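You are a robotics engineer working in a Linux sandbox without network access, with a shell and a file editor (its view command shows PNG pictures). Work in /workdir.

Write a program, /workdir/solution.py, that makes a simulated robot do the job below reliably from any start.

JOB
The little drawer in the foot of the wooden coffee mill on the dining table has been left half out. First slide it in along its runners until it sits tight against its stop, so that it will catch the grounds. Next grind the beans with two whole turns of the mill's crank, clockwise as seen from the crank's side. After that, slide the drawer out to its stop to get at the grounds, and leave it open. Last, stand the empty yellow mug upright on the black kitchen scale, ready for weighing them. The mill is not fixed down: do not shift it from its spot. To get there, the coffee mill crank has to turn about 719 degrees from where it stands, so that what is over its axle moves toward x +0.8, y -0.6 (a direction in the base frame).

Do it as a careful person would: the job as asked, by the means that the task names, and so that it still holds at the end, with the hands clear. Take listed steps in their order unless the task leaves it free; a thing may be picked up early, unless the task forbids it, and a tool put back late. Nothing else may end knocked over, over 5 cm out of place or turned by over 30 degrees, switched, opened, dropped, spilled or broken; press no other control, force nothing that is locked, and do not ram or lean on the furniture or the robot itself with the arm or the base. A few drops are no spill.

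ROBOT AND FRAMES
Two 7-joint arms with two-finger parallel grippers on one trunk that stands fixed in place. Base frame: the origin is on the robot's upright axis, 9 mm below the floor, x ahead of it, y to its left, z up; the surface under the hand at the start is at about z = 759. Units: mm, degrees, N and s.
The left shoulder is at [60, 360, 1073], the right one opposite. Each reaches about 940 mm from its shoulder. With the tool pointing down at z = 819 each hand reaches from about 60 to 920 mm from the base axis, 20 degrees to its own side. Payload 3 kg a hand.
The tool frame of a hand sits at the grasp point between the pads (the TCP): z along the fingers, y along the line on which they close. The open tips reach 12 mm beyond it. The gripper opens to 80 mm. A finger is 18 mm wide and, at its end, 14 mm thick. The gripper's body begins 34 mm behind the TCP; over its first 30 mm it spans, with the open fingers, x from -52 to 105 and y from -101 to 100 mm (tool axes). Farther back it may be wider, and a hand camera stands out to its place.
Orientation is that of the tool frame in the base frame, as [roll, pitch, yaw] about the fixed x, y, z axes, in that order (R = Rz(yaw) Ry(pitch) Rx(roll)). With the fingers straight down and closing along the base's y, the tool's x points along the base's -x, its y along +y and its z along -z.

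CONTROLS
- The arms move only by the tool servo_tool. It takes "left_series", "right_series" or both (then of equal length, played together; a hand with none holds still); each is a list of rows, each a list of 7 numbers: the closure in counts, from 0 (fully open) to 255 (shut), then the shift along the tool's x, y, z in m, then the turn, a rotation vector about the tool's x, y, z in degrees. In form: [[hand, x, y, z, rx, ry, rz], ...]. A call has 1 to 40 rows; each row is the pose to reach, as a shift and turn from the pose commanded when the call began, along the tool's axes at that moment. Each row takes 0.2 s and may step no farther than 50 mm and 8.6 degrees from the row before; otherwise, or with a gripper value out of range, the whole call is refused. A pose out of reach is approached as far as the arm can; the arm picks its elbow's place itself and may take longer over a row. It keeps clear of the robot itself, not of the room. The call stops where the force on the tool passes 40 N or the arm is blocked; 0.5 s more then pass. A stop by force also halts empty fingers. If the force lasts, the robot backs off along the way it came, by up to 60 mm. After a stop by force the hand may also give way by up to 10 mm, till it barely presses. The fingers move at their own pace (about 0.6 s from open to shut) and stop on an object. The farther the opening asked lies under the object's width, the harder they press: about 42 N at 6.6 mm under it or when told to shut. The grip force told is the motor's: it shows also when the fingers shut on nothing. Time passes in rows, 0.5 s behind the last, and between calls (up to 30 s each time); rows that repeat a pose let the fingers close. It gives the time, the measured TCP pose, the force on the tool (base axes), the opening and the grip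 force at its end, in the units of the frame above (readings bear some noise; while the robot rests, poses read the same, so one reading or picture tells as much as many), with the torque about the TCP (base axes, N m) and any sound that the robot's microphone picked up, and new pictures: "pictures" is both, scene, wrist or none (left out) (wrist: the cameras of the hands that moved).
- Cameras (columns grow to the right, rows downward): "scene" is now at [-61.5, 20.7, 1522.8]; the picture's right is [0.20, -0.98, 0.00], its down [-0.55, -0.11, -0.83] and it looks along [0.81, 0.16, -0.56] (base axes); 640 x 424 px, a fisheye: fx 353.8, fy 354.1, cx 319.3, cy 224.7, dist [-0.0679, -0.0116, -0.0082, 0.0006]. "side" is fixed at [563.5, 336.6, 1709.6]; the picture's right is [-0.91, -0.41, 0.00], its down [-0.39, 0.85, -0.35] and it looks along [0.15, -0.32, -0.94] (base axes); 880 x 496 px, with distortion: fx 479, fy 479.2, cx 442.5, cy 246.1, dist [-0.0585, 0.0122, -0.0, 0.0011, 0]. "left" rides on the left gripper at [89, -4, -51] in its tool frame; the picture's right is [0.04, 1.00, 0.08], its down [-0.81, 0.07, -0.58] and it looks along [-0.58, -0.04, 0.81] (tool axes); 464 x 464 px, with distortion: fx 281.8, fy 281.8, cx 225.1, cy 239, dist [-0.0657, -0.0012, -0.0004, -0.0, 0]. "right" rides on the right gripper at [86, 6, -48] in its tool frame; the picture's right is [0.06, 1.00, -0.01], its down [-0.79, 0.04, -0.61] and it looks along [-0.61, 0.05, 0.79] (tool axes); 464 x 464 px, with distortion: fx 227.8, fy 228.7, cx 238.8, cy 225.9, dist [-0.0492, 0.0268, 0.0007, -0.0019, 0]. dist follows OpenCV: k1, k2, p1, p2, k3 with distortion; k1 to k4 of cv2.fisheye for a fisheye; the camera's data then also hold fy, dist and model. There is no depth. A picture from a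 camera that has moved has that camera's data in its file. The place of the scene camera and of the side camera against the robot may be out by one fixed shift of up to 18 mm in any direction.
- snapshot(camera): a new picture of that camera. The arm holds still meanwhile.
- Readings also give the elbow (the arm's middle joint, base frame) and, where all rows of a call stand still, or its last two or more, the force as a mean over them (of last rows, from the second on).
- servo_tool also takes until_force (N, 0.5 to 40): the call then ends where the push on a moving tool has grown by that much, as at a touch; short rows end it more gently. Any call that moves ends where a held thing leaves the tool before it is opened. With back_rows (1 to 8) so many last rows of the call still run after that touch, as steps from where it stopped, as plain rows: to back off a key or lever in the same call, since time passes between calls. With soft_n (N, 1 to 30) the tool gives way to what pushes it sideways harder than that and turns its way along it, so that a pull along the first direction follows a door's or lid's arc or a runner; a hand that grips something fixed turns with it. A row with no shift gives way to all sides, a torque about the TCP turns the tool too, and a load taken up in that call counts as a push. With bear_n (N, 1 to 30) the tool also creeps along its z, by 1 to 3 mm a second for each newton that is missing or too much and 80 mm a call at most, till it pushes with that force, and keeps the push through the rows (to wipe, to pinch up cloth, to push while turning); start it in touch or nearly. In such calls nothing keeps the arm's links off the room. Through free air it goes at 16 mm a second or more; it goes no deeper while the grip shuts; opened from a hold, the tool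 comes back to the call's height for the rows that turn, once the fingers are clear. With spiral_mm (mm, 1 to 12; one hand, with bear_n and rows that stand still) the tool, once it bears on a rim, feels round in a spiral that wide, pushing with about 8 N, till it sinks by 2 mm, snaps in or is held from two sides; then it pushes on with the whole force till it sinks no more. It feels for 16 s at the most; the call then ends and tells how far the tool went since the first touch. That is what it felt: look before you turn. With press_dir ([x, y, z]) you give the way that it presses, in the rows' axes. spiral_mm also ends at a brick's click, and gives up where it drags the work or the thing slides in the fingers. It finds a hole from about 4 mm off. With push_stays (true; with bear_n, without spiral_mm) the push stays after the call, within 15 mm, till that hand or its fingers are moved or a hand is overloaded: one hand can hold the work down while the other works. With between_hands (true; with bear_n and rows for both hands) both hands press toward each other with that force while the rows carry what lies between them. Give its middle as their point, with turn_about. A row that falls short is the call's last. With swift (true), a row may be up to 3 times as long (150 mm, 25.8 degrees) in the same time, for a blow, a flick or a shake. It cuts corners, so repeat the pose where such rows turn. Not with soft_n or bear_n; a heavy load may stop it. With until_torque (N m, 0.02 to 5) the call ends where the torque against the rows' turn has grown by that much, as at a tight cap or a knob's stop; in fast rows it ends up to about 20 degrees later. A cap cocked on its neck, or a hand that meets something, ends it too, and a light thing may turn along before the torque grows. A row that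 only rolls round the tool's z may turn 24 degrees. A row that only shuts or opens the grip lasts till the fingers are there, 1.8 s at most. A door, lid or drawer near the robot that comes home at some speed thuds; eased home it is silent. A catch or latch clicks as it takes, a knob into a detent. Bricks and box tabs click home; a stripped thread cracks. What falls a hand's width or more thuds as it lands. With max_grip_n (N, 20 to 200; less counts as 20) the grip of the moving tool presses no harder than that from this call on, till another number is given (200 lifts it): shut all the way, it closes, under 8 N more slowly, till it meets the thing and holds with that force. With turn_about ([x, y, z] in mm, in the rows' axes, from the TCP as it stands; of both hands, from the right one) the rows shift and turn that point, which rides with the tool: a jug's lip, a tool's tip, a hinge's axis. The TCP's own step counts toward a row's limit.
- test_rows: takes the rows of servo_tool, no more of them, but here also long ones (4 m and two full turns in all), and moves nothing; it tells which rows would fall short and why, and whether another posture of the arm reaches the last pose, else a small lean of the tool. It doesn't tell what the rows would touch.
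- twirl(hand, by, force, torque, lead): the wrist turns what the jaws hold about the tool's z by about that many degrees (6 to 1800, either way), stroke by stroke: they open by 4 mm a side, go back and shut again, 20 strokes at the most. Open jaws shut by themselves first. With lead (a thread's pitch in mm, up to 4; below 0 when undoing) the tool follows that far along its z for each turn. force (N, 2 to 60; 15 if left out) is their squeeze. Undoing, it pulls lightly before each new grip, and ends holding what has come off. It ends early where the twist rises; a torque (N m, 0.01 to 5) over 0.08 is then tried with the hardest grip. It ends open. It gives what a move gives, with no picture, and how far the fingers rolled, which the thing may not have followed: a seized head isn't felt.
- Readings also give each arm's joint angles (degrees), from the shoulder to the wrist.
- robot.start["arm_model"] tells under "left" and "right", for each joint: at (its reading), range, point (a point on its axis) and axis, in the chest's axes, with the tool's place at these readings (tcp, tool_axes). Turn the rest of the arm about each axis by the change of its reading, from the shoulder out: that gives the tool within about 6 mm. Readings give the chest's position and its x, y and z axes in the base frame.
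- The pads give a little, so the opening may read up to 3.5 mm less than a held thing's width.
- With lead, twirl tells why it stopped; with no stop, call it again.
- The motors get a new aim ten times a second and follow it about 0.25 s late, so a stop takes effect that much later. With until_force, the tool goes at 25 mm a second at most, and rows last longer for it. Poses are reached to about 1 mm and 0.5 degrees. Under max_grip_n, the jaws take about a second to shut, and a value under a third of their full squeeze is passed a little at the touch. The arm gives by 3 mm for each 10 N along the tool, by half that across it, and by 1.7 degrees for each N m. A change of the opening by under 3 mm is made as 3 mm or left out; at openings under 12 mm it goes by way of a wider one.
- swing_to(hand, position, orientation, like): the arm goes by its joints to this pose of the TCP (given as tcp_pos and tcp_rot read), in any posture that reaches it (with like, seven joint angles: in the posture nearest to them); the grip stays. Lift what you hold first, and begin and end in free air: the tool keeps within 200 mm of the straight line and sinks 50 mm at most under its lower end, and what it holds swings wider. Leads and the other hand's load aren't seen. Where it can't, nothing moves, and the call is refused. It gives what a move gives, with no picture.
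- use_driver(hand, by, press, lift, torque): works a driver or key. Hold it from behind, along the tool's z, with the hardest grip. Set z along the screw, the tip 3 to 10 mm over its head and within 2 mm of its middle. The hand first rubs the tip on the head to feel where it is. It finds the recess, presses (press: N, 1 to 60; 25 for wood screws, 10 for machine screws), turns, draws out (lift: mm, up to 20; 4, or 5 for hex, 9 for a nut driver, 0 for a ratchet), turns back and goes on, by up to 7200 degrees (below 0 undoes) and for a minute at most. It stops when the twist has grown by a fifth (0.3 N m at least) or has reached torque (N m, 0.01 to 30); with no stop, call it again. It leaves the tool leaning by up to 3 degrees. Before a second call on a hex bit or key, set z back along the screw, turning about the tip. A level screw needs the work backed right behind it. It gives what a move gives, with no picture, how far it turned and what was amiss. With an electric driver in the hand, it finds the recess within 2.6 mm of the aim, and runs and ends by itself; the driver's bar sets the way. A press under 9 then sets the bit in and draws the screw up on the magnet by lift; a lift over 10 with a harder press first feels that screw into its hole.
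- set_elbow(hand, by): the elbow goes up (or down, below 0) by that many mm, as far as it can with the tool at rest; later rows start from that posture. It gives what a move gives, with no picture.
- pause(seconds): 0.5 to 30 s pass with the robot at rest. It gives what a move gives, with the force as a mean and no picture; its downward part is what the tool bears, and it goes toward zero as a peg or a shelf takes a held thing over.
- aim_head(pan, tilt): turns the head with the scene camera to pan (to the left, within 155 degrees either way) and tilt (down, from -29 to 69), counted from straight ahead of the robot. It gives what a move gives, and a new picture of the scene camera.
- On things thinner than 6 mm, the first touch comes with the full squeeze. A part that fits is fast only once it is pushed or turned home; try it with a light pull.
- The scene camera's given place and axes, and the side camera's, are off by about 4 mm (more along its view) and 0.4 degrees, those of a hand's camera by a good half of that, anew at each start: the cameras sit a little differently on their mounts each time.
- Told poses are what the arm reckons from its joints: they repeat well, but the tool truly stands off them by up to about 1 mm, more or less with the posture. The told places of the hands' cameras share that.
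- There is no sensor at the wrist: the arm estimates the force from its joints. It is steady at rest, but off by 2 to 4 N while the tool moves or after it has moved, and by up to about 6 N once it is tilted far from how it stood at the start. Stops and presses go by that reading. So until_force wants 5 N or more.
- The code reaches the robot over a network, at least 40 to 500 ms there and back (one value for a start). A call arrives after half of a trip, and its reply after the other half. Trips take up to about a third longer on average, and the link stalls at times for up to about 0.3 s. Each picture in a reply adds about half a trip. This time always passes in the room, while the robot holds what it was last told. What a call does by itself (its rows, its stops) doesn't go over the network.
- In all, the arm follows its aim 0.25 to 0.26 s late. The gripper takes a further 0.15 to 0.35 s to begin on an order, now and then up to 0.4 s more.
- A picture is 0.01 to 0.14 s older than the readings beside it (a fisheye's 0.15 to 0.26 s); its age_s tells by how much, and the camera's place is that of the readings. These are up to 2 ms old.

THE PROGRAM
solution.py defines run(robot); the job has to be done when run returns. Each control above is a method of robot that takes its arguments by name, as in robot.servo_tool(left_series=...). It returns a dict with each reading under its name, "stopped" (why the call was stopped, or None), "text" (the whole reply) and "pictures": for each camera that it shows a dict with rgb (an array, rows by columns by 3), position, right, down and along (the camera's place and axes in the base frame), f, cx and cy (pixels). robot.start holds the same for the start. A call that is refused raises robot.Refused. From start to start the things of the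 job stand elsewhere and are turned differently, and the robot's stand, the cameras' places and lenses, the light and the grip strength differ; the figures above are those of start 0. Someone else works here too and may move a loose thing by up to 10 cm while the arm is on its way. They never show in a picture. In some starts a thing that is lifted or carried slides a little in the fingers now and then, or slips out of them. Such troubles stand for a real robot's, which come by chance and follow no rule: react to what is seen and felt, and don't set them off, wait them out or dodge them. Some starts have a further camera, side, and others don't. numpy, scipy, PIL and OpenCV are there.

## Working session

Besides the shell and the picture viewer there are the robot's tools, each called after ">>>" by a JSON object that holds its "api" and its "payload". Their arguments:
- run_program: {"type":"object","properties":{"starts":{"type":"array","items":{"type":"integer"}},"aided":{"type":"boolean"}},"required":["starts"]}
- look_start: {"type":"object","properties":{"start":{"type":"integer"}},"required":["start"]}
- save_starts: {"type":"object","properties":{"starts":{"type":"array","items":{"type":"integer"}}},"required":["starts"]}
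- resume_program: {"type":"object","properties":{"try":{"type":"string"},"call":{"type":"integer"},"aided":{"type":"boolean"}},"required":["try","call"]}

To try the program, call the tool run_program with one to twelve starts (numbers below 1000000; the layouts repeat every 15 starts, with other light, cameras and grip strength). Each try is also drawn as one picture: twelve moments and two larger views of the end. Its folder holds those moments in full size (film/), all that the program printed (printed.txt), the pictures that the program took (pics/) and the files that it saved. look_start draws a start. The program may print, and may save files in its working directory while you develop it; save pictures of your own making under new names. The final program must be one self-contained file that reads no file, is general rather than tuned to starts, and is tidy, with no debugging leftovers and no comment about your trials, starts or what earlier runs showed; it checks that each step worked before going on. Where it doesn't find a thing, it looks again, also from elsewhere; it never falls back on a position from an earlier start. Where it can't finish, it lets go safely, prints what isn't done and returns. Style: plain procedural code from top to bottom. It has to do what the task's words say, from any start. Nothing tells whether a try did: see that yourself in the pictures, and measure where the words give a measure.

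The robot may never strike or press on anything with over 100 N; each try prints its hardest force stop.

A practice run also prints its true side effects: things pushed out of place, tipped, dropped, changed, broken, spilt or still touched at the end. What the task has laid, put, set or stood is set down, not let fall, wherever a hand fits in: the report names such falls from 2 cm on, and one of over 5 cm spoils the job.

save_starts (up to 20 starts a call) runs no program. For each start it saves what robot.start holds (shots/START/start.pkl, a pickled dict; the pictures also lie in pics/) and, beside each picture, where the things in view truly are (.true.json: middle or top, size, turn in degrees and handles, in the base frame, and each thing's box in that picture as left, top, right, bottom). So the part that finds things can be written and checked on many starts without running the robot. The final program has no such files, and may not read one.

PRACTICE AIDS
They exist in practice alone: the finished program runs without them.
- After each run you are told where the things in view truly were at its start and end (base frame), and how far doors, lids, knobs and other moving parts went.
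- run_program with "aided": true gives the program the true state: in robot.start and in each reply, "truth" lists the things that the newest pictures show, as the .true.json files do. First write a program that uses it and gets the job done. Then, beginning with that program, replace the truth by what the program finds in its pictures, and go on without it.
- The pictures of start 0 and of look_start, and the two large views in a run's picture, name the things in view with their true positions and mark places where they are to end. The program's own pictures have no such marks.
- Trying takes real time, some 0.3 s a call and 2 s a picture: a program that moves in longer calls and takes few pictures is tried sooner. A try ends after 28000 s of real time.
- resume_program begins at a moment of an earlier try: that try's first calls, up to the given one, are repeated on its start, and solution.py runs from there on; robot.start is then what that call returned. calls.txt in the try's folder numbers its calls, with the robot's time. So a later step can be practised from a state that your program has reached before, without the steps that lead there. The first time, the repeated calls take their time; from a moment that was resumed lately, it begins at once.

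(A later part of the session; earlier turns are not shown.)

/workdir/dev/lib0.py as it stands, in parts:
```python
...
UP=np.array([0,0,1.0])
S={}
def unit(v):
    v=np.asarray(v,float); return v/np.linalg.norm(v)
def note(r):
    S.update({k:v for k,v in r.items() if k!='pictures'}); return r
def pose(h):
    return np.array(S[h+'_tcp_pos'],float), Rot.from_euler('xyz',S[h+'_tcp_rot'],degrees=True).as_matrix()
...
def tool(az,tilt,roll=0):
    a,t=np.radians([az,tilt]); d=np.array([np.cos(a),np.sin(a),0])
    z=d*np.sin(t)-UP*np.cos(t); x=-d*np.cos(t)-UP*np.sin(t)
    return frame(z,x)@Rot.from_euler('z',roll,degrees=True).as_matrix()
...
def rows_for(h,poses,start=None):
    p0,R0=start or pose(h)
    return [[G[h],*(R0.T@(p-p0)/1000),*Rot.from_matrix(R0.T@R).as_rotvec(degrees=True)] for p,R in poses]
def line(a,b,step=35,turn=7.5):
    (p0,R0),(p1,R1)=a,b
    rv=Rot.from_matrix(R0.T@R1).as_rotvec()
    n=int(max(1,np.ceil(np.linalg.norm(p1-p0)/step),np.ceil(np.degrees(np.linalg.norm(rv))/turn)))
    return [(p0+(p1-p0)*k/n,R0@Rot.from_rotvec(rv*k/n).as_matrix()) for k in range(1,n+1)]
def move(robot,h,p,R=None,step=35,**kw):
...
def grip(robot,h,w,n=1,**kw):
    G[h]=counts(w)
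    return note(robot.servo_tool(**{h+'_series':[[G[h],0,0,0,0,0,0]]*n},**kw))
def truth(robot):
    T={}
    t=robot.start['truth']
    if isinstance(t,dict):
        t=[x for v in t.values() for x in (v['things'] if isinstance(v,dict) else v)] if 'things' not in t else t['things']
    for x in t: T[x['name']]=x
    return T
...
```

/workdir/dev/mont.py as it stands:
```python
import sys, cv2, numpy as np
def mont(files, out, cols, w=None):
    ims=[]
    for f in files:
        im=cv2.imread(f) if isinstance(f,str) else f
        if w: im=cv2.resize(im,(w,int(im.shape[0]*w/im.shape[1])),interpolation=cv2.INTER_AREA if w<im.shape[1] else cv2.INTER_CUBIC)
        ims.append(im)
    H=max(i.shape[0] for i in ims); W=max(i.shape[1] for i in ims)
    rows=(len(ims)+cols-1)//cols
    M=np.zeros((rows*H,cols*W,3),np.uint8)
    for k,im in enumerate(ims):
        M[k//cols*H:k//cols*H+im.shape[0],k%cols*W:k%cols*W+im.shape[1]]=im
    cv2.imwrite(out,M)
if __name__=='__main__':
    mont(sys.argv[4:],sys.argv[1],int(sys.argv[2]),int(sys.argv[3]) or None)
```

>>> {"api": "run_program", "payload": {"starts": [3], "aided": true}}

```text
start 3: the program ran to its end; ended at 44 s after 38 calls; force stops 1, the hardest at 65 N; side effects: coffee mug tipped; mill drawer was not taken as far as it goes; picture: runs/004_start3/film.png
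truly, at the start (base frame, mm): coffee mill drawer middle [774.0, 34.0, 774.0], slid to 34.2 (shut 0.0, open 65.0); coffee mill crank middle [781.0, -69.0, 840.0], turned to 1.4 degrees (shut 0.0, open 360.0); mug middle [698.0, -197.0, 792.0], turned 112.0 degrees; kitchen scale pan top [771.0, 297.0, 764.0], turned -84.0 degrees; kitchen scale tare button middle [673.0, 232.0, 765.0], slid to -0.0 (shut 0.0, open 2.0); kitchen scale middle [753.0, 295.0, 755.0], turned -84.0 degrees; coffee mill middle [804.0, 5.0, 832.0], turned -134.0 degrees
truly, at the end (base frame, mm): coffee mill drawer middle [761.0, 52.0, 774.0], slid to 34.1 (shut 0.0, open 65.0); coffee mill crank middle [728.0, -21.0, 806.0], turned to 94.4 degrees (shut 0.0, open 360.0); mug middle [688.0, -185.0, 776.0], turned -151.0 degrees; kitchen scale pan top [771.0, 297.0, 764.0], turned -84.0 degrees; coffee mill middle [786.0, 18.0, 832.0], turned -144.0 degrees; kitchen scale tare button middle [673.0, 232.0, 765.0], slid to -0.0 (shut 0.0, open 2.0); kitchen scale middle [753.0, 295.0, 755.0], turned -84.0 degrees; teaspoon middle [981.0, -205.0, 753.0], turned 50.0 degrees; chess queen middle [906.0, -459.0, 792.0], turned -157.0 degrees; chess bishop middle [864.0, -476.0, 788.0], turned -157.0 degrees; chess king middle [947.0, -441.0, 795.0], turned -157.0 degrees; chess knight middle [823.0, -494.0, 785.0], turned -157.0 degrees; bowl middle [1188.0, 90.0, 777.0], turned 70.0 degrees; chess bishop middle [988.0, -423.0, 788.0], turned -157.0 degrees; chess rook middle [782.0, -512.0, 782.0], turned -157.0 degrees; chess knight middle [1030.0, -405.0, 785.0], turned -157.0 degrees
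truly, parts that move: coffee mill drawer slides from 0 (shut) to 65 (open) mm: 34.2 at the start, 34.1 to 34.2 on the way, 34.1 at the end; coffee mill crank turns from 0 (shut) to 360 (open) degrees: 1.4 at the start, 1.4 to 94.4 on the way, 94.4 at the end; kitchen scale tare button slides from 0 (shut) to 2 (open) mm: -0 at the start, -0 to -0 on the way, -0 at the end
rank 94.4 [744.0, -12.0, 841.0] [0.81, 0.59, 0.0] [[719.0, -25.0, 791.0]]
180 Ft 0.3 Fr 0.7 Fv -1.2 [-0.03, -0.06, -0.31] L [-0.9 -0.1  2.5] 0.0 None [-0.1 -0.   0.1]
180 drawer 34.1 [761.0, 52.0, 774.0] crank 94.4 [744.0, -12.0, 841.0] [0.81, 0.59, 0.0] [[719.0, -25.0, 791.0]]
210 Ft -0.9 Fr 1.2 Fv -0.5 [-0.15, -0.04, -0.28] L [-0.3 -0.3  1.8] 0.0 None [ 0.1 -0.3 -0.2]
210 drawer 34.1 [761.0, 52.0, 774.0] crank 94.4 [744.0, -12.0, 841.0] [0.81, 0.59, 0.0] [[719.0, -25.0, 791.0]]
240 Ft -0.9 Fr 0.9 Fv -1.5 [-0.01, -0.1, -0.23] L [ 0.1 -0.3  1.9] 0.0 None [ 0.2 -0.1  0.3]
240 drawer 34.1 [761.0, 52.0, 774.0] crank 94.4 [744.0, -12.0, 841.0] [0.81, 0.59, 0.0] [[719.0, -25.0, 791.0]]
270 Ft -1.7 Fr 1.2 Fv -0.8 [-0.14, -0.02, -0.31] L [-0.1 -0.5  2. ] 0.0 None [-0.6  0.5 -0. ]
270 drawer 34.1 [761.0, 52.0, 774.0] crank 94.4 [744.0, -12.0, 841.0] [0.81, 0.59, 0.0] [[719.0, -25.0, 791.0]]
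300 Ft -2.9 Fr 1.1 Fv -1.0 [-0.23, -0.02, -0.19] L [-0.2 -0.6  2.1] 0.0 None [0.8 0.1 0. ]
300 drawer 34.1 [761.0, 52.0, 774.0] crank 94.4 [744.0, -12.0, 841.0] [0.81, 0.59, 0.0] [[719.0, -25.0, 791.0]]
330 Ft -1.0 Fr -0.2 Fv -1.4 [-0.17, -0.03, -0.01] L [-0.5 -0.7  2.1] 0.0 None [ 0.1 -0.3 -0.3]
330 drawer 34.1 [761.0, 52.0, 774.0] crank 94.4 [744.0, -12.0, 841.0] [0.81, 0.59, 0.0] [[719.0, -25.0, 791.0]]
360 Ft -0.4 Fr -1.1 Fv -0.5 [-0.04, -0.16, -0.12] L [-0.2 -0.6  2. ] 0.0 None [-0.5  0.2  0.4]
360 drawer 34.1 [761.0, 52.0, 774.0] crank 94.4 [744.0, -12.0, 841.0] [0.81, 0.59, 0.0] [[719.0, -25.0, 791.0]]
time: 40.5
left_tcp_pos: [802.1, 67.2, 887.4]
left_tcp_rot: [179.5, 40.7, 115.5]
left_ft_force: [-0.2, -0.6, 2.0]
left_mean force: [-0.3, -0.52, 1.92]
left_moment: [0.31, 0.29, -0.16]
left_width: 0.0
left_gripper_force: 27.5
left_joint angles: [-3.5, 51.9, 29.8, 84.8, 22.7, 22.6, -73.0]
left_elbow: [355.0, 337.0, 1210.9]
right_tcp_pos: [782.2, -89.1, 841.7]
right_tcp_rot: [180.0, 35.0, -134.8]
right_ft_force: [-1.1, 0.4, 0.4]
right_mean force: [-1.11, 0.45, 0.6]
right_moment: [-0.04, -0.16, -0.12]
right_width: 0.0
right_gripper_force: 0.0
right_joint angles: [3.6, 49.6, 20.3, 93.9, 17.3, 8.2, -48.7]
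right_elbow: [348.1, -313.0, 1218.9]
right joints allow a turn about the tool's z of: [200.0, -210.0]
chest position: [-0.1, 0.1, 1072.8]
chest axes: [[1.0, 0.0, 0.0], [0.0, 1.0, 0.0], [0.0, 0.0, 1.0]]
head pan, tilt: [-2.8, 25.4]
stops so far: 1, the hardest at 65 N
end drawer 34.1 [761.0, 52.0, 774.0] crank 94.4 [744.0, -12.0, 841.0] [0.81, 0.59, 0.0] [[719.0, -25.0, 791.0]]
```

View /workdir/runs/004_start3/film.png

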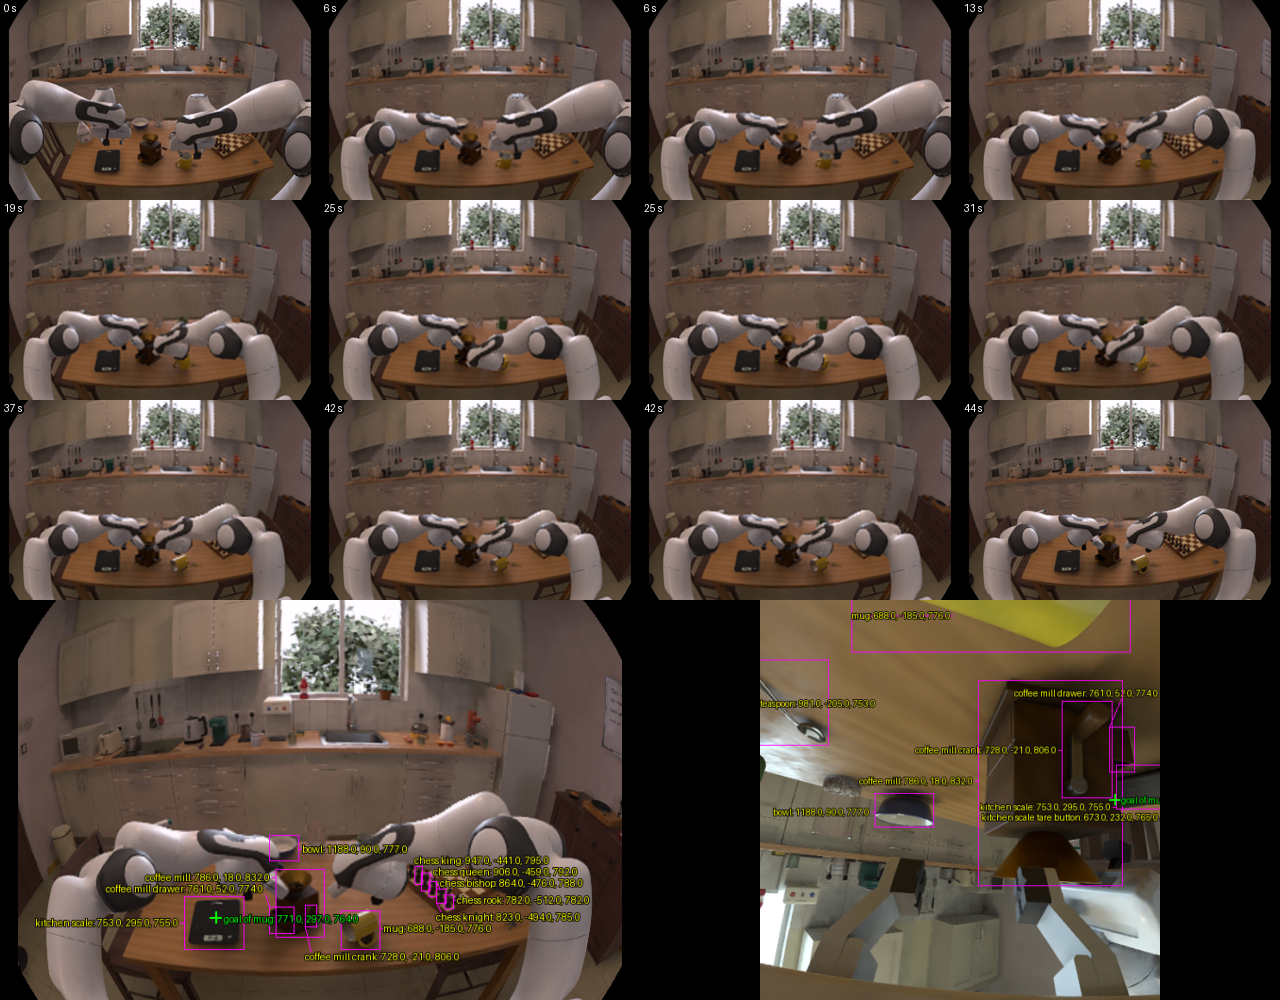

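```bash
cd /workdir; head -48 runs/004_start3/printed.txt | cut -c1-200
```

```text
time: 9.4
left_tcp_pos: [800.0, 61.9, 887.1]
left_tcp_rot: [-180.0, 40.5, 115.3]
left_ft_force: [-4.3, 0.2, 19.4]
left_mean force: [-4.15, 0.52, 18.13]
left_still pressing with: 20
left_moment: [0.41, 0.32, -0.31]
left_width: 0.0
left_gripper_force: 27.7
left_joint angles: [-3.0, 52.1, 29.6, 84.5, 22.6, 23.1, -72.7]
left_elbow: [355.1, 335.0, 1211.1]
right_tcp_pos: [514.2, -182.5, 1026.3]
right_tcp_rot: [180.0, 0.0, -180.0]
right_ft_force: [-1.5, 1.3, 1.0]
right_mean force: [-1.38, 1.28, 1.06]
right_moment: [-0.32, -0.03, 0.04]
right_width: 79.9
right_gripper_force: 0.0
right_joint angles: [15.5, -7.1, 5.8, 133.8, 0.9, 53.3, 20.6]
right_elbow: [98.9, -341.0, 1396.9]
left joints allow a turn about the tool's z of: [180.0, -210.0]
chest position: [-0.7, 0.0, 1073.0]
chest axes: [[1.0, 0.0, 0.0005], [0.0, 1.0, 0.0], [-0.0005, 0.0, 1.0]]
head pan, tilt: [-2.8, 25.4]
move off by 6.6 right [783. -89. 841.]
pre drawer 34.2 [774.0, 34.0, 774.0] crank 1.6 [769.0, -32.0, 841.0] [0.7, 0.71, 0.0] [[785.0, -87.0, 840.0]]
17.3 [-3.9, 2.3, 12.2] 17.3
grip drawer 34.2 [774.0, 34.0, 774.0] crank 2.0 [769.0, -32.0, 841.0] [0.7, 0.71, 0.0] [[785.0, -87.0, 839.0]]
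30 Ft -27.8 Fr -18.7 Fv -3.5 [-2.47, 2.13, -1.13] L [-2.1  7.1 17.3] 17.3 None [ 0.9 12.5 24.1]
30 drawer 34.2 [775.0, 50.0, 774.0] crank 8.6 [766.0, -16.0, 841.0] [0.74, 0.67, 0.0] [[779.0, -71.0, 833.0]]
60 Ft 5.2 Fr -19.2 Fv 0.5 [0.07, -0.07, 0.24] L [0.3 0.6 3.4] 17.8 stopped in row 2 (right hand): the force on the tool passed its limit at 65 N (the readings are from after the stop); the commanded p
60 drawer 34.1 [772.0, 37.0, 774.0] crank 40.9 [768.0, -29.0, 842.0] [0.69, 0.72, -0.01] [[776.0, -75.0, 809.0]]
90 Ft -11.7 Fr -1.4 Fv -4.4 [-0.15, -0.11, -0.75] L [-2.6 10.1  4.9] 18.4 None [ 6.9  1.1 25.2]
90 drawer 34.1 [769.0, 60.0, 774.0] crank 38.9 [753.0, -4.0, 841.0] [0.81, 0.59, 0.0] [[753.0, -52.0, 810.0]]
120 Ft -2.9 Fr -1.3 Fv 4.6 [0.2, -0.18, -0.39] L [-4.9  3.9  5.1] 17.8 None [-2.1  7.4  4.4]
120 drawer 34.1 [765.0, 54.0, 774.0] crank 88.9 [749.0, -10.0, 841.0] [0.8, 0.6, 0.0] [[727.0, -28.0, 791.0]]
150 Ft 1.4 Fr 1.3 Fv -1.8 [0.02, -0.31, -0.41] L [ 0.3 -0.4  3.5] 0.0 stopped in row 5 (right hand): the held thing left the tool; the commanded pose is now the measured one [-2.1  0.7  0.4]
150 drawer 34.1 [761.0, 52.0, 774.0] crank 94.4 [744.0, -12.0, 841.0] [0.81, 0.59, 0.0] [[719.0, -25.0, 791.0]]
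180 Ft 0.3 Fr 0.7 Fv -1.2 [-0.03, -0.06, -0.31] L [-0.9 -0.1  2.5] 0.0 None [-0.1 -0.   0.1]
180 drawer 34.1 [761.0, 52.0, 774.0] crank 94.4 [744.0, -12.0, 841.0] [0.81, 0.59, 0.0] [[719.0, -25.0, 791.0]]
210 Ft -0.9 Fr 1.2 Fv -0.5 [-0.15, -0.04, -0.28] L [-0.3 -0.3  1.8] 0.0 None [ 0.1 -0.3 -0.2]
210 drawer 34.1 [761.0, 52.0, 774.0] crank 94.4 [744.0, -12.0, 841.0] [0.81, 0.59, 0.0] [[719.0, -25.0, 791.0]]
240 Ft -0.9 Fr 0.9 Fv -1.5 [-0.01, -0.1, -0.23] L [ 0.1 -0.3  1.9] 0.0 None [ 0.2 -0.1  0.3]
240 drawer 34.1 [761.0, 52.0, 774.0] crank 94.4 [744.0, -12.0, 841.0] [0.81, 0.59, 0.0] [[719.0, -25.0, 791.0]]
270 Ft -1.7 Fr 1.2 Fv -0.8 [-0.14, -0.02, -0.31] L [-0.1 -0.5  2. ] 0.0 None [-0.6  0.5 -0. ]
270 drawer 34.1 [761.0, 52.0, 774.0] crank 94.4 [744.0, -12.0, 841.0] [0.81, 0.59, 0.0] [[719.0, -25.0, 791.0]]
300 Ft -2.9 Fr 1.1 Fv -1.0 [-0.23, -0.02, -0.19] L [-0.2 -0.6  2.1] 0.0 None [0.8 0.1 0. ]
300 drawer 34.1 [761.0, 52.0, 774.0] crank 94.4 [744.0, -12.0, 841.0] [0.81, 0.59, 0.0] [[719.0, -25.0, 791.0]]
```

>>> {"api": "run_program", "payload": {"starts": [12], "aided": true}}

```text
start 12: the program ran to its end; ended at 49 s after 38 calls; force stops 0; side effects: mill is still touched; mill drawer was not taken as far as it goes; picture: runs/005_start12/film.png
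truly, at the start (base frame, mm): coffee mill drawer middle [805.0, 70.0, 768.0], slid to 34.0 (shut 0.0, open 65.0); coffee mill crank middle [822.0, -32.0, 835.0], turned to 1.4 degrees (shut 0.0, open 360.0); mug middle [841.0, -281.0, 786.0], turned -137.0 degrees; kitchen scale pan top [768.0, 336.0, 758.0], turned -92.0 degrees; kitchen scale tare button middle [662.0, 286.0, 759.0], slid to -0.0 (shut 0.0, open 2.0); kitchen scale middle [750.0, 337.0, 749.0], turned -92.0 degrees; coffee mill middle [838.0, 44.0, 826.0], turned -129.0 degrees
truly, at the end (base frame, mm): coffee mill drawer middle [815.0, 61.0, 768.0], slid to 34.0 (shut 0.0, open 65.0); coffee mill crank middle [826.0, -26.0, 868.0], turned to 288.8 degrees (shut 0.0, open 360.0); mug middle [841.0, -281.0, 786.0], turned -137.0 degrees; kitchen scale pan top [768.0, 336.0, 758.0], turned -92.0 degrees; coffee mill middle [851.0, 39.0, 826.0], turned -121.0 degrees; kitchen scale tare button middle [662.0, 286.0, 759.0], slid to -0.0 (shut 0.0, open 2.0); kitchen scale middle [750.0, 337.0, 749.0], turned -92.0 degrees; teaspoon middle [1010.0, -189.0, 747.0], turned 50.0 degrees; chess rook middle [851.0, -413.0, 776.0], turned -171.0 degrees; chess knight middle [895.0, -405.0, 779.0], turned -171.0 degrees; chess bishop middle [940.0, -398.0, 782.0], turned -171.0 degrees; chess queen middle [984.0, -391.0, 786.0], turned -171.0 degrees; bowl middle [1199.0, 136.0, 771.0], turned 53.0 degrees; rice jar middle [1200.0, -3.0, 800.0], turned 100.0 degrees; chess pawn middle [858.0, -457.0, 773.0], turned 99.0 degrees; chess king middle [1028.0, -384.0, 789.0], turned -171.0 degrees
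truly, parts that move: coffee mill drawer slides from 0 (shut) to 65 (open) mm: 34 at the start, 34 to 34 on the way, 34 at the end; coffee mill crank turns from 0 (shut) to 360 (open) degrees: 1.4 at the start, 1.4 to 288.8 on the way, 288.8 at the end; kitchen scale tare button slides from 0 (shut) to 2 (open) mm: -0 at the start, -0 to -0 on the way, -0 at the end; spray bottle trigger turns from 0 (shut) to 20 (open) degrees: -0 at the start, -0 to -0 on the way, -0 at the end
4.3 [0.08, -0.07, -0.46] L [-1.7  1.  20.8] 17.5 None [-1.9  1.3 -1.4]
180 drawer 34.0 [805.0, 71.0, 768.0] crank 171.0 [804.0, 4.0, 835.0] [0.64, 0.77, 0.0] [[749.0, 15.0, 828.0]]
210 Ft -4.8 Fr 3.1 Fv -7.4 [0.09, -0.01, 0.12] L [ 2.4 -0.8 20.3] 16.7 None [-1.9  1.6  0. ]
210 drawer 34.0 [807.0, 69.0, 768.0] crank 197.0 [809.0, 3.0, 835.0] [0.62, 0.78, 0.0] [[754.0, 10.0, 850.0]]
240 Ft -6.8 Fr 3.7 Fv -5.2 [0.08, 0.02, 0.03] L [ 2.9 -2.2 19.5] 16.7 None [-0.4  1.5  3.2]
240 drawer 34.0 [811.0, 66.0, 768.0] crank 220.9 [817.0, 0.0, 835.0] [0.57, 0.82, 0.0] [[770.0, -1.0, 868.0]]
270 Ft -11.3 Fr 8.2 Fv -3.7 [0.32, -0.03, 0.01] L [ 2.7 -3.2 19.2] 17.5 None [-0.8  3.7  5.6]
270 drawer 34.0 [815.0, 61.0, 768.0] crank 239.2 [825.0, -4.0, 835.0] [0.51, 0.86, 0.0] [[789.0, -15.0, 878.0]]
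300 Ft -7.1 Fr 5.2 Fv -0.8 [0.04, -0.2, 0.13] L [ 3.  -3.3 19.2] 17.9 None [ 4.6 -4.9  1.4]
300 drawer 34.0 [815.0, 61.0, 768.0] crank 279.8 [825.0, -4.0, 835.0] [0.51, 0.86, 0.0] [[818.0, -33.0, 885.0]]
330 Ft -1.4 Fr -1.1 Fv -1.7 [0.18, -0.24, 0.01] L [ 1.6 -2.7 20.2] 11.0 stopped in row 4 (right hand): the held thing left the tool; the commanded pose is now the measured one [-1.3 -0.3 -5.6]
330 drawer 34.0 [815.0, 61.0, 768.0] crank 288.5 [825.0, -4.0, 835.0] [0.51, 0.86, 0.0] [[825.0, -36.0, 883.0]]
360 Ft -3.0 Fr -0.9 Fv -0.1 [0.16, -0.04, 0.04] L [ 1.9 -3.  20. ] 0.0 None [-0.   0.1  0.8]
360 drawer 34.0 [815.0, 61.0, 768.0] crank 288.7 [825.0, -4.0, 835.0] [0.51, 0.86, 0.0] [[825.0, -37.0, 883.0]]
time: 43.9
left_tcp_pos: [828.2, 98.8, 882.8]
left_tcp_rot: [179.2, 40.5, 120.7]
left_ft_force: [1.9, -3.0, 20.0]
left_mean force: [1.99, -3.0, 19.82]
left_still pressing with: 20
left_moment: [-0.11, 0.3, -0.21]
left_width: 0.0
left_gripper_force: 23.6
left_joint angles: [-0.4, 52.9, 23.4, 80.7, 28.5, 22.9, -73.3]
left_elbow: [358.1, 329.1, 1203.1]
right_tcp_pos: [825.3, -51.5, 836.1]
right_tcp_rot: [-179.7, 35.0, -128.9]
right_ft_force: [-0.7, 0.4, 3.0]
right_mean force: [-1.04, 0.03, 2.82]
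right_moment: [0.16, -0.04, 0.04]
right_width: 0.0
right_gripper_force: 24.0
right_joint angles: [6.1, 59.7, 20.7, 75.4, 9.7, 18.2, -47.2]
right_elbow: [367.0, -298.0, 1166.1]
right joints allow a turn about the tool's z of: [190.0, -200.0]
chest position: [-0.5, -0.1, 1073.0]
chest axes: [[1.0, 0.0, 0.0006], [0.0, 1.0, 0.0001], [-0.0006, -0.0001, 1.0]]
head pan, tilt: [1.3, 63.4]
end drawer 34.0 [815.0, 61.0, 768.0] crank 288.8 [825.0, -4.0, 835.0] [0.51, 0.86, 0.0] [[825.0, -37.0, 883.0]]
```

```bash
cd /workdir; grep -v -E '^(left_|right_|chest|head|left j|right j)' runs/005_start12/printed.txt | head -16 | cut -c1-200
```

```text
time: 9.4
pre drawer 34.0 [805.0, 70.0, 768.0] crank 1.6 [806.0, 4.0, 835.0] [0.63, 0.78, 0.0] [[828.0, -49.0, 834.0]]
17.5 [-3.1, 1.9, 0.5] 17.4
grip drawer 34.0 [805.0, 70.0, 768.0] crank 2.3 [807.0, 4.0, 835.0] [0.62, 0.78, 0.0] [[828.0, -49.0, 833.0]]
30 Ft 0.2 Fr 0.9 Fv 1.7 [0.3, -0.27, 0.17] L [-2.3  0.2 20. ] 17.5 None [ 2.  -1.1  1. ]
30 drawer 34.0 [805.0, 70.0, 768.0] crank 26.1 [807.0, 4.0, 835.0] [0.62, 0.78, 0.0] [[824.0, -46.0, 813.0]]
60 Ft -1.8 Fr 0.8 Fv 1.1 [0.08, -0.02, -0.27] L [-2.5  0.9 20.8] 17.5 None [-0.3 -1.6 -2.2]
60 drawer 34.0 [805.0, 71.0, 768.0] crank 57.0 [805.0, 4.0, 835.0] [0.64, 0.77, 0.0] [[808.0, -35.0, 793.0]]
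90 Ft -2.9 Fr 0.0 Fv -4.1 [0.21, -0.01, -0.11] L [-1.7  1.  20.6] 17.5 None [ 0.2 -1.9 -0.9]
90 drawer 34.0 [805.0, 71.0, 768.0] crank 86.6 [804.0, 5.0, 835.0] [0.64, 0.76, 0.0] [[789.0, -19.0, 785.0]]
120 Ft -2.6 Fr -1.9 Fv -3.3 [0.07, -0.02, -0.36] L [-1.7  1.  20.6] 17.5 None [-0.4 -0.5  0.6]
120 drawer 34.0 [805.0, 71.0, 768.0] crank 117.6 [804.0, 5.0, 835.0] [0.64, 0.76, 0.0] [[769.0, -2.0, 791.0]]
150 Ft -1.7 Fr -2.3 Fv -2.9 [0.21, 0.06, -0.46] L [-1.5  0.8 20.6] 17.5 None [-0.   0.  -0.6]
150 drawer 34.0 [805.0, 71.0, 768.0] crank 145.4 [804.0, 5.0, 835.0] [0.64, 0.76, 0.0] [[755.0, 10.0, 807.0]]
180 Ft 0.4 Fr 0.6 Fv -4.3 [0.08, -0.07, -0.46] L [-1.7  1.  20.8] 17.5 None [-1.9  1.3 -1.4]
180 drawer 34.0 [805.0, 71.0, 768.0] crank 171.0 [804.0, 4.0, 835.0] [0.64, 0.77, 0.0] [[749.0, 15.0, 828.0]]
```

```bash
cd /workdir; cat > dev/x4.py <<'E'
def show(robot,tag,cam='side'):
    r=robot.snapshot(camera=cam)
    T={t['name']:t for t in r['truth']}
    d=T.get('coffee mill drawer',{});c=T.get('coffee mill crank',{})
    print(tag,'drawer',d.get('now'),'crank',c.get('now'),c.get('pivot'),c.get('axis'))
    return r
def run(robot):
    note(robot.start)
    T=truth(robot)
    cr=T['coffee mill crank']; v=unit(cr['axis']); u=np.cross(UP,v)
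    C=np.array(cr['pivot'])+50*v; C[2]-=95
    M=lambda x,y,z:C+u*x-v*y+UP*z
    av=np.degrees(np.arctan2(v[1],v[0]))
    R=tool(av,35)
    def push(a,gap=0):
        b=np.radians(a); nx,nz=np.sin(b),-np.cos(b)
        sx,sz=np.tanh(nx/.35),np.tanh(nz/.35)
        Y=87+4*sz
        top=-4.7+(92-Y+14.2)/np.tan(np.radians(35)); bot=-15
        return M(-50*np.cos(b)-(8.5+gap)*nx-14*sx,Y,95-50*np.sin(b)-(8.5+gap)*nz-((top+bot)/2+sz*(top-bot)/2))
    grip(robot,'right',0)
    move(robot,'right',push(1,15)-R[:,2]*100,R)
    move(robot,'right',push(1,15),R)
    show(robot,'pre','side')
    print(S['right_ft_force'])
    cmd=push(1,15)
    for a in range(0,720,30):
        P=[(push(a+k),R) for k in (6,12,18,24,30,30,30)]
        r=note(robot.servo_tool(right_series=rows_for('right',P,(cmd,R)))); cmd=P[-1][0]
        F=np.array(S['right_ft_force']);b=np.radians(a+30)
        t=u*np.sin(b)-UP*np.cos(b);n=-u*np.cos(b)-UP*np.sin(b)
        show(robot,'%d Ft %.1f Fr %.1f Fv %.1f %s %s'%(a+30,F@t,F@n,F@v,r['stopped'],np.round(pose('right')[0]-P[-1][0],1)),'side' if a>350 else 'right')
    move(robot,'right',push(1,15),R)
    move(robot,'right',push(1,15)-R[:,2]*60,R)
    grip(robot,'right',40)
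    H=M(-50,80,95)
    move(robot,'right',H-R[:,2]*60,R)
    move(robot,'right',H,R)
    grip(robot,'right',0)
    for rho in (0,10,20,10,0,-10,-20):
        move(robot,'right',H,Rot.from_rotvec(v*rho,degrees=True).as_matrix()@R)
        show(robot,'rho %d M %.2f F %s w %s'%(rho,np.dot(S['right_moment'],v),S['right_ft_force'],S['right_width']),'side')
    grip(robot,'right',40)
    move(robot,'right',H-R[:,2]*100,R)
E
cat dev/lib0.py dev/x4.py > solution.py
```

```text
(no output)
```

>>> {"api": "run_program", "payload": {"starts": [12], "aided": true}}

```text
start 12: the program ran to its end; ended at 88 s after 74 calls; force stops 0; side effects: mill drawer was not taken as far as it goes; picture: runs/006_start12/film.png
truly, at the start (base frame, mm): coffee mill drawer middle [805.0, 70.0, 768.0], slid to 34.0 (shut 0.0, open 65.0); coffee mill crank middle [822.0, -32.0, 835.0], turned to 1.4 degrees (shut 0.0, open 360.0); mug middle [841.0, -281.0, 786.0], turned -137.0 degrees; kitchen scale pan top [768.0, 336.0, 758.0], turned -92.0 degrees; kitchen scale tare button middle [662.0, 286.0, 759.0], slid to -0.0 (shut 0.0, open 2.0); kitchen scale middle [750.0, 337.0, 749.0], turned -92.0 degrees; coffee mill middle [838.0, 44.0, 826.0], turned -129.0 degrees
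truly, at the end (base frame, mm): coffee mill drawer middle [821.0, 66.0, 768.0], slid to 34.0 (shut 0.0, open 65.0); coffee mill crank middle [836.0, -19.0, 869.0], turned to 285.7 degrees (shut 0.0, open 360.0); mug middle [841.0, -281.0, 786.0], turned -137.0 degrees; kitchen scale pan top [768.0, 336.0, 758.0], turned -92.0 degrees; coffee mill middle [859.0, 47.0, 826.0], turned -116.0 degrees; kitchen scale tare button middle [662.0, 286.0, 759.0], slid to -0.0 (shut 0.0, open 2.0); teaspoon middle [1010.0, -189.0, 747.0], turned 50.0 degrees; kitchen scale middle [750.0, 337.0, 749.0], turned -92.0 degrees; chess rook middle [851.0, -413.0, 776.0], turned -171.0 degrees; chess knight middle [895.0, -405.0, 779.0], turned -171.0 degrees; chess bishop middle [940.0, -398.0, 782.0], turned -171.0 degrees; chess queen middle [984.0, -391.0, 786.0], turned -171.0 degrees; chess pawn middle [858.0, -457.0, 773.0], turned 99.0 degrees; chess king middle [1028.0, -384.0, 789.0], turned -171.0 degrees; chess pawn middle [902.0, -450.0, 773.0], turned 99.0 degrees; chess pawn middle [947.0, -443.0, 773.0], turned 99.0 degrees
truly, parts that move: coffee mill drawer slides from 0 (shut) to 65 (open) mm: 34 at the start, 34 to 34 on the way, 34 at the end; coffee mill crank turns from 0 (shut) to 360 (open) degrees: 1.4 at the start, 1.4 to 285.7 on the way, 285.7 at the end; kitchen scale tare button slides from 0 (shut) to 2 (open) mm: -0 at the start, -0 to -0 on the way, -0 at the end
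 Ft -1.8 Fr -6.1 Fv -2.6 None [-1.   0.6 -2. ] drawer 34.0 crank 259.0 [808.0, 12.0, 841.0] [0.65, 0.76, -0.05]
300 Ft -2.2 Fr -2.8 Fv -4.7 None [-0.2 -0.5 -0.1] drawer 34.0 crank 267.3 [818.0, 10.0, 848.0] [0.59, 0.8, -0.12]
330 Ft 0.5 Fr -1.5 Fv -6.2 None [ 0.5 -2.2  0.1] drawer 34.0 crank 267.5 [833.0, 3.0, 838.0] [0.47, 0.88, -0.03]
360 Ft -1.9 Fr -1.6 Fv -0.3 None [-0.6  0.5 -0.7] drawer 34.0 crank 267.9 [836.0, 2.0, 835.0] [0.44, 0.9, 0.0]
390 Ft -0.1 Fr -1.1 Fv 0.0 None [-0.5  0.7 -0.9] drawer 34.0 crank 267.9 [836.0, 2.0, 835.0] [0.44, 0.9, 0.0]
420 Ft -1.6 Fr 0.7 Fv -2.2 None [-1.  -0.4 -1. ] drawer 34.0 crank 258.1 [836.0, 2.0, 835.0] [0.44, 0.9, 0.0]
450 Ft 1.3 Fr -1.2 Fv -0.4 None [-1.1  1.1 -0.7] drawer 34.0 crank 256.0 [836.0, 2.0, 835.0] [0.45, 0.89, 0.0]
480 Ft 1.1 Fr -0.1 Fv -2.7 None [-0.9  0.4 -0.6] drawer 34.0 crank 256.0 [836.0, 2.0, 835.0] [0.45, 0.89, 0.0]
510 Ft 0.1 Fr 0.6 Fv -2.4 None [-1.4  0.3 -0.6] drawer 34.0 crank 256.0 [836.0, 2.0, 835.0] [0.45, 0.89, 0.0]
540 Ft 0.2 Fr 0.9 Fv -1.0 None [-1.   0.4 -0.6] drawer 34.0 crank 256.0 [836.0, 2.0, 835.0] [0.45, 0.89, 0.0]
570 Ft 0.5 Fr -0.2 Fv -1.3 None [-0.7  0.2 -0.1] drawer 34.0 crank 256.0 [836.0, 2.0, 835.0] [0.45, 0.89, 0.0]
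600 Ft -1.6 Fr -0.0 Fv -1.0 None [-0.2  0.3  0. ] drawer 34.0 crank 256.0 [836.0, 2.0, 835.0] [0.45, 0.89, 0.0]
630 Ft -2.2 Fr -0.3 Fv -0.3 None [-0.7  0.3 -0.7] drawer 34.0 crank 256.0 [836.0, 2.0, 835.0] [0.45, 0.89, 0.0]
660 Ft -3.2 Fr -1.1 Fv -0.5 None [-0.6  1.9  1.1] drawer 34.0 crank 259.2 [836.0, 2.0, 835.0] [0.45, 0.89, 0.0]
690 Ft -1.7 Fr -1.2 Fv -2.4 None [-0.6  0.4 -0.5] drawer 34.0 crank 285.7 [836.0, 2.0, 835.0] [0.45, 0.89, 0.0]
720 Ft -1.1 Fr -0.5 Fv -2.1 None [-0.6  0.4 -0.8] drawer 34.0 crank 285.7 [836.0, 2.0, 835.0] [0.45, 0.89, 0.0]
rho 0 M 0.03 F [-1.4, -0.5, 0.3] w 0.0 drawer 34.0 crank 285.7 [836.0, 2.0, 835.0] [0.45, 0.89, 0.0]
rho 10 M -0.08 F [-1.6, 1.7, -0.1] w 0.0 drawer 34.0 crank 285.7 [836.0, 2.0, 835.0] [0.45, 0.89, 0.0]
rho 20 M -0.14 F [-2.4, 1.0, 1.2] w 0.0 drawer 34.0 crank 285.7 [836.0, 2.0, 835.0] [0.45, 0.89, 0.0]
rho 10 M -0.00 F [-1.3, 0.1, 0.6] w 0.0 drawer 34.0 crank 285.7 [836.0, 2.0, 835.0] [0.45, 0.89, 0.0]
rho 0 M -0.15 F [-0.6, 2.2, -0.6] w 0.0 drawer 34.0 crank 285.7 [836.0, 2.0, 835.0] [0.45, 0.89, 0.0]
rho -10 M -0.13 F [-1.2, 0.8, 0.7] w 0.0 drawer 34.0 crank 285.7 [836.0, 2.0, 835.0] [0.45, 0.89, 0.0]
rho -20 M -0.34 F [-2.8, 0.1, -1.2] w 0.0 drawer 34.0 crank 285.7 [836.0, 2.0, 835.0] [0.45, 0.89, 0.0]
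```

```bash
cd /workdir; head -13 runs/006_start12/printed.txt | cut -c1-200; python3 - <<'E'
import sys,glob,cv2,numpy as np
sys.path.insert(0,'dev')
from mont import mont
f=sorted(glob.glob('runs/006_start12/pics/*_right.png'))[1:13]
mont([(255*(cv2.imread(x)[::-1,::-1]/255.)**.55).astype(np.uint8) for x in f],'dev/m1.png',4,380)
E
```

```text
pre drawer 34.0 crank 1.4 [806.0, 4.0, 835.0] [0.63, 0.78, 0.0]
[-0.5, -0.6, -1.0]
30 Ft 1.0 Fr -0.3 Fv 0.7 None [-0.2  0.5 -0.9] drawer 34.0 crank 32.5 [806.0, 4.0, 835.0] [0.63, 0.78, 0.0]
60 Ft -0.1 Fr -2.2 Fv -0.8 None [-1.3  0.5 -0.5] drawer 34.0 crank 63.1 [806.0, 4.0, 835.0] [0.63, 0.78, 0.0]
90 Ft -1.9 Fr -3.0 Fv -1.8 None [-0.8  0.1  0.2] drawer 34.0 crank 91.1 [806.0, 4.0, 835.0] [0.63, 0.78, 0.0]
120 Ft 0.4 Fr 0.4 Fv -5.7 None [-1.7 -1.2 -1.5] drawer 34.0 crank 117.5 [806.0, 4.0, 835.0] [0.63, 0.78, 0.0]
150 Ft -0.9 Fr 2.4 Fv -5.7 None [-2.7 -0.5 -3.5] drawer 34.0 crank 138.3 [806.0, 4.0, 835.0] [0.63, 0.78, 0.0]
180 Ft -1.3 Fr 0.5 Fv -2.9 None [-1.8 -0.7 -2.8] drawer 34.0 crank 168.1 [806.0, 5.0, 835.0] [0.63, 0.77, 0.0]
210 Ft -4.3 Fr -0.2 Fv -5.5 None [-2.5 -0.3 -3.6] drawer 34.0 crank 195.7 [804.0, 7.0, 835.0] [0.65, 0.76, 0.0]
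240 Ft -4.8 Fr -0.1 Fv -5.3 None [-2.9 -0.  -3.1] drawer 34.0 crank 227.0 [804.0, 8.0, 835.0] [0.65, 0.76, 0.0]
270 Ft -1.8 Fr -6.1 Fv -2.6 None [-1.   0.6 -2. ] drawer 34.0 crank 259.0 [808.0, 12.0, 841.0] [0.65, 0.76, -0.05]
300 Ft -2.2 Fr -2.8 Fv -4.7 None [-0.2 -0.5 -0.1] drawer 34.0 crank 267.3 [818.0, 10.0, 848.0] [0.59, 0.8, -0.12]
330 Ft 0.5 Fr -1.5 Fv -6.2 None [ 0.5 -2.2  0.1] drawer 34.0 crank 267.5 [833.0, 3.0, 838.0] [0.47, 0.88, -0.03]
```

View /workdir/dev/m1.png

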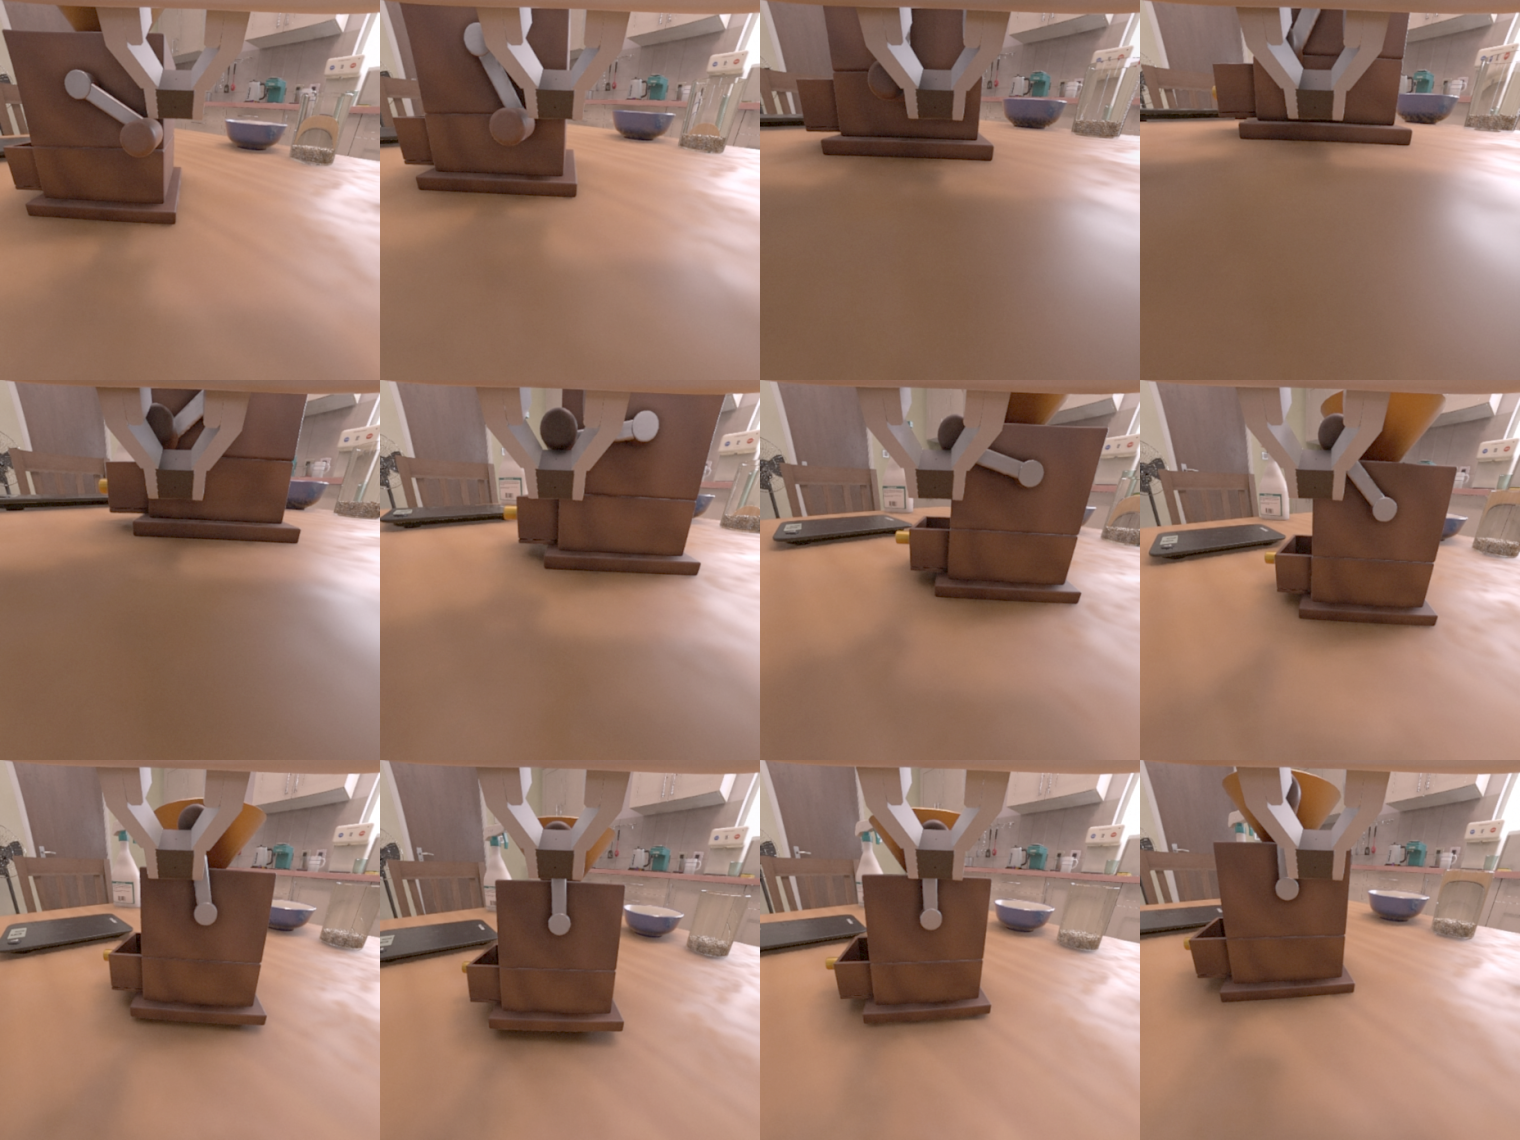

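```bash
cd /workdir; cat > dev/x5.py <<'E'
def show(robot,tag,cam='side'):
    r=robot.snapshot(camera=cam)
    T={t['name']:t for t in r['truth']}
    d=T.get('coffee mill drawer',{});c=T.get('coffee mill crank',{})
    print(tag,'crank',c.get('now'),c.get('pivot'),c.get('axis'))
    return r
def run(robot):
    note(robot.start)
    T=truth(robot)
    cr=T['coffee mill crank']; v=unit(cr['axis']); u=np.cross(UP,v)
    C=np.array(cr['pivot'])+50*v; C[2]-=95
    M=lambda x,y,z:C+u*x-v*y+UP*z
    av=np.degrees(np.arctan2(v[1],v[0]))
    R=tool(av,35)
    H=lambda a:M(-50*np.cos(np.radians(a)),80,95-50*np.sin(np.radians(a)))
    Rr=lambda rho:Rot.from_rotvec(v*rho,degrees=True).as_matrix()@R
    grip(robot,'right',40)
    move(robot,'right',H(1.5)-R[:,2]*80,R)
    move(robot,'right',H(1.5),R)
    cmd=(H(1.5),R)
    for w in (40,0):
      grip(robot,'right',w)
      for a,rho in ((0,0),(0,12),(0,0),(0,-12),(0,0),(10,10),(20,20),(10,10),(0,0),(-10,-10),(-20,-20),(-10,-10),(0,0)):
        P=line(cmd,(H(1.5+a),Rr(rho)),4,4);P+=[P[-1]]*3
        r=note(robot.servo_tool(right_series=rows_for('right',P,cmd)));cmd=P[-1]
        p,Q=pose('right');e=p-cmd[0];F=np.array(S['right_mean force'])
        tag='w %.1f a %d rho %d M %.2f F %.1f %.1f %.1f e %.1f %.1f %.1f er %.1f'%(S['right_width'],a,rho,np.dot(S['right_moment'],v),F@u,-F@v,F[2],e@u,-e@v,e[2],Rot.from_matrix(Q@cmd[1].T).as_rotvec(degrees=True)@v)
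        if w: print(tag)
        else: show(robot,tag)
    grip(robot,'right',40)
    move(robot,'right',H(1.5)-R[:,2]*100,R)
E
cat dev/lib0.py dev/x5.py > solution.py
```

```text
(no output)
```

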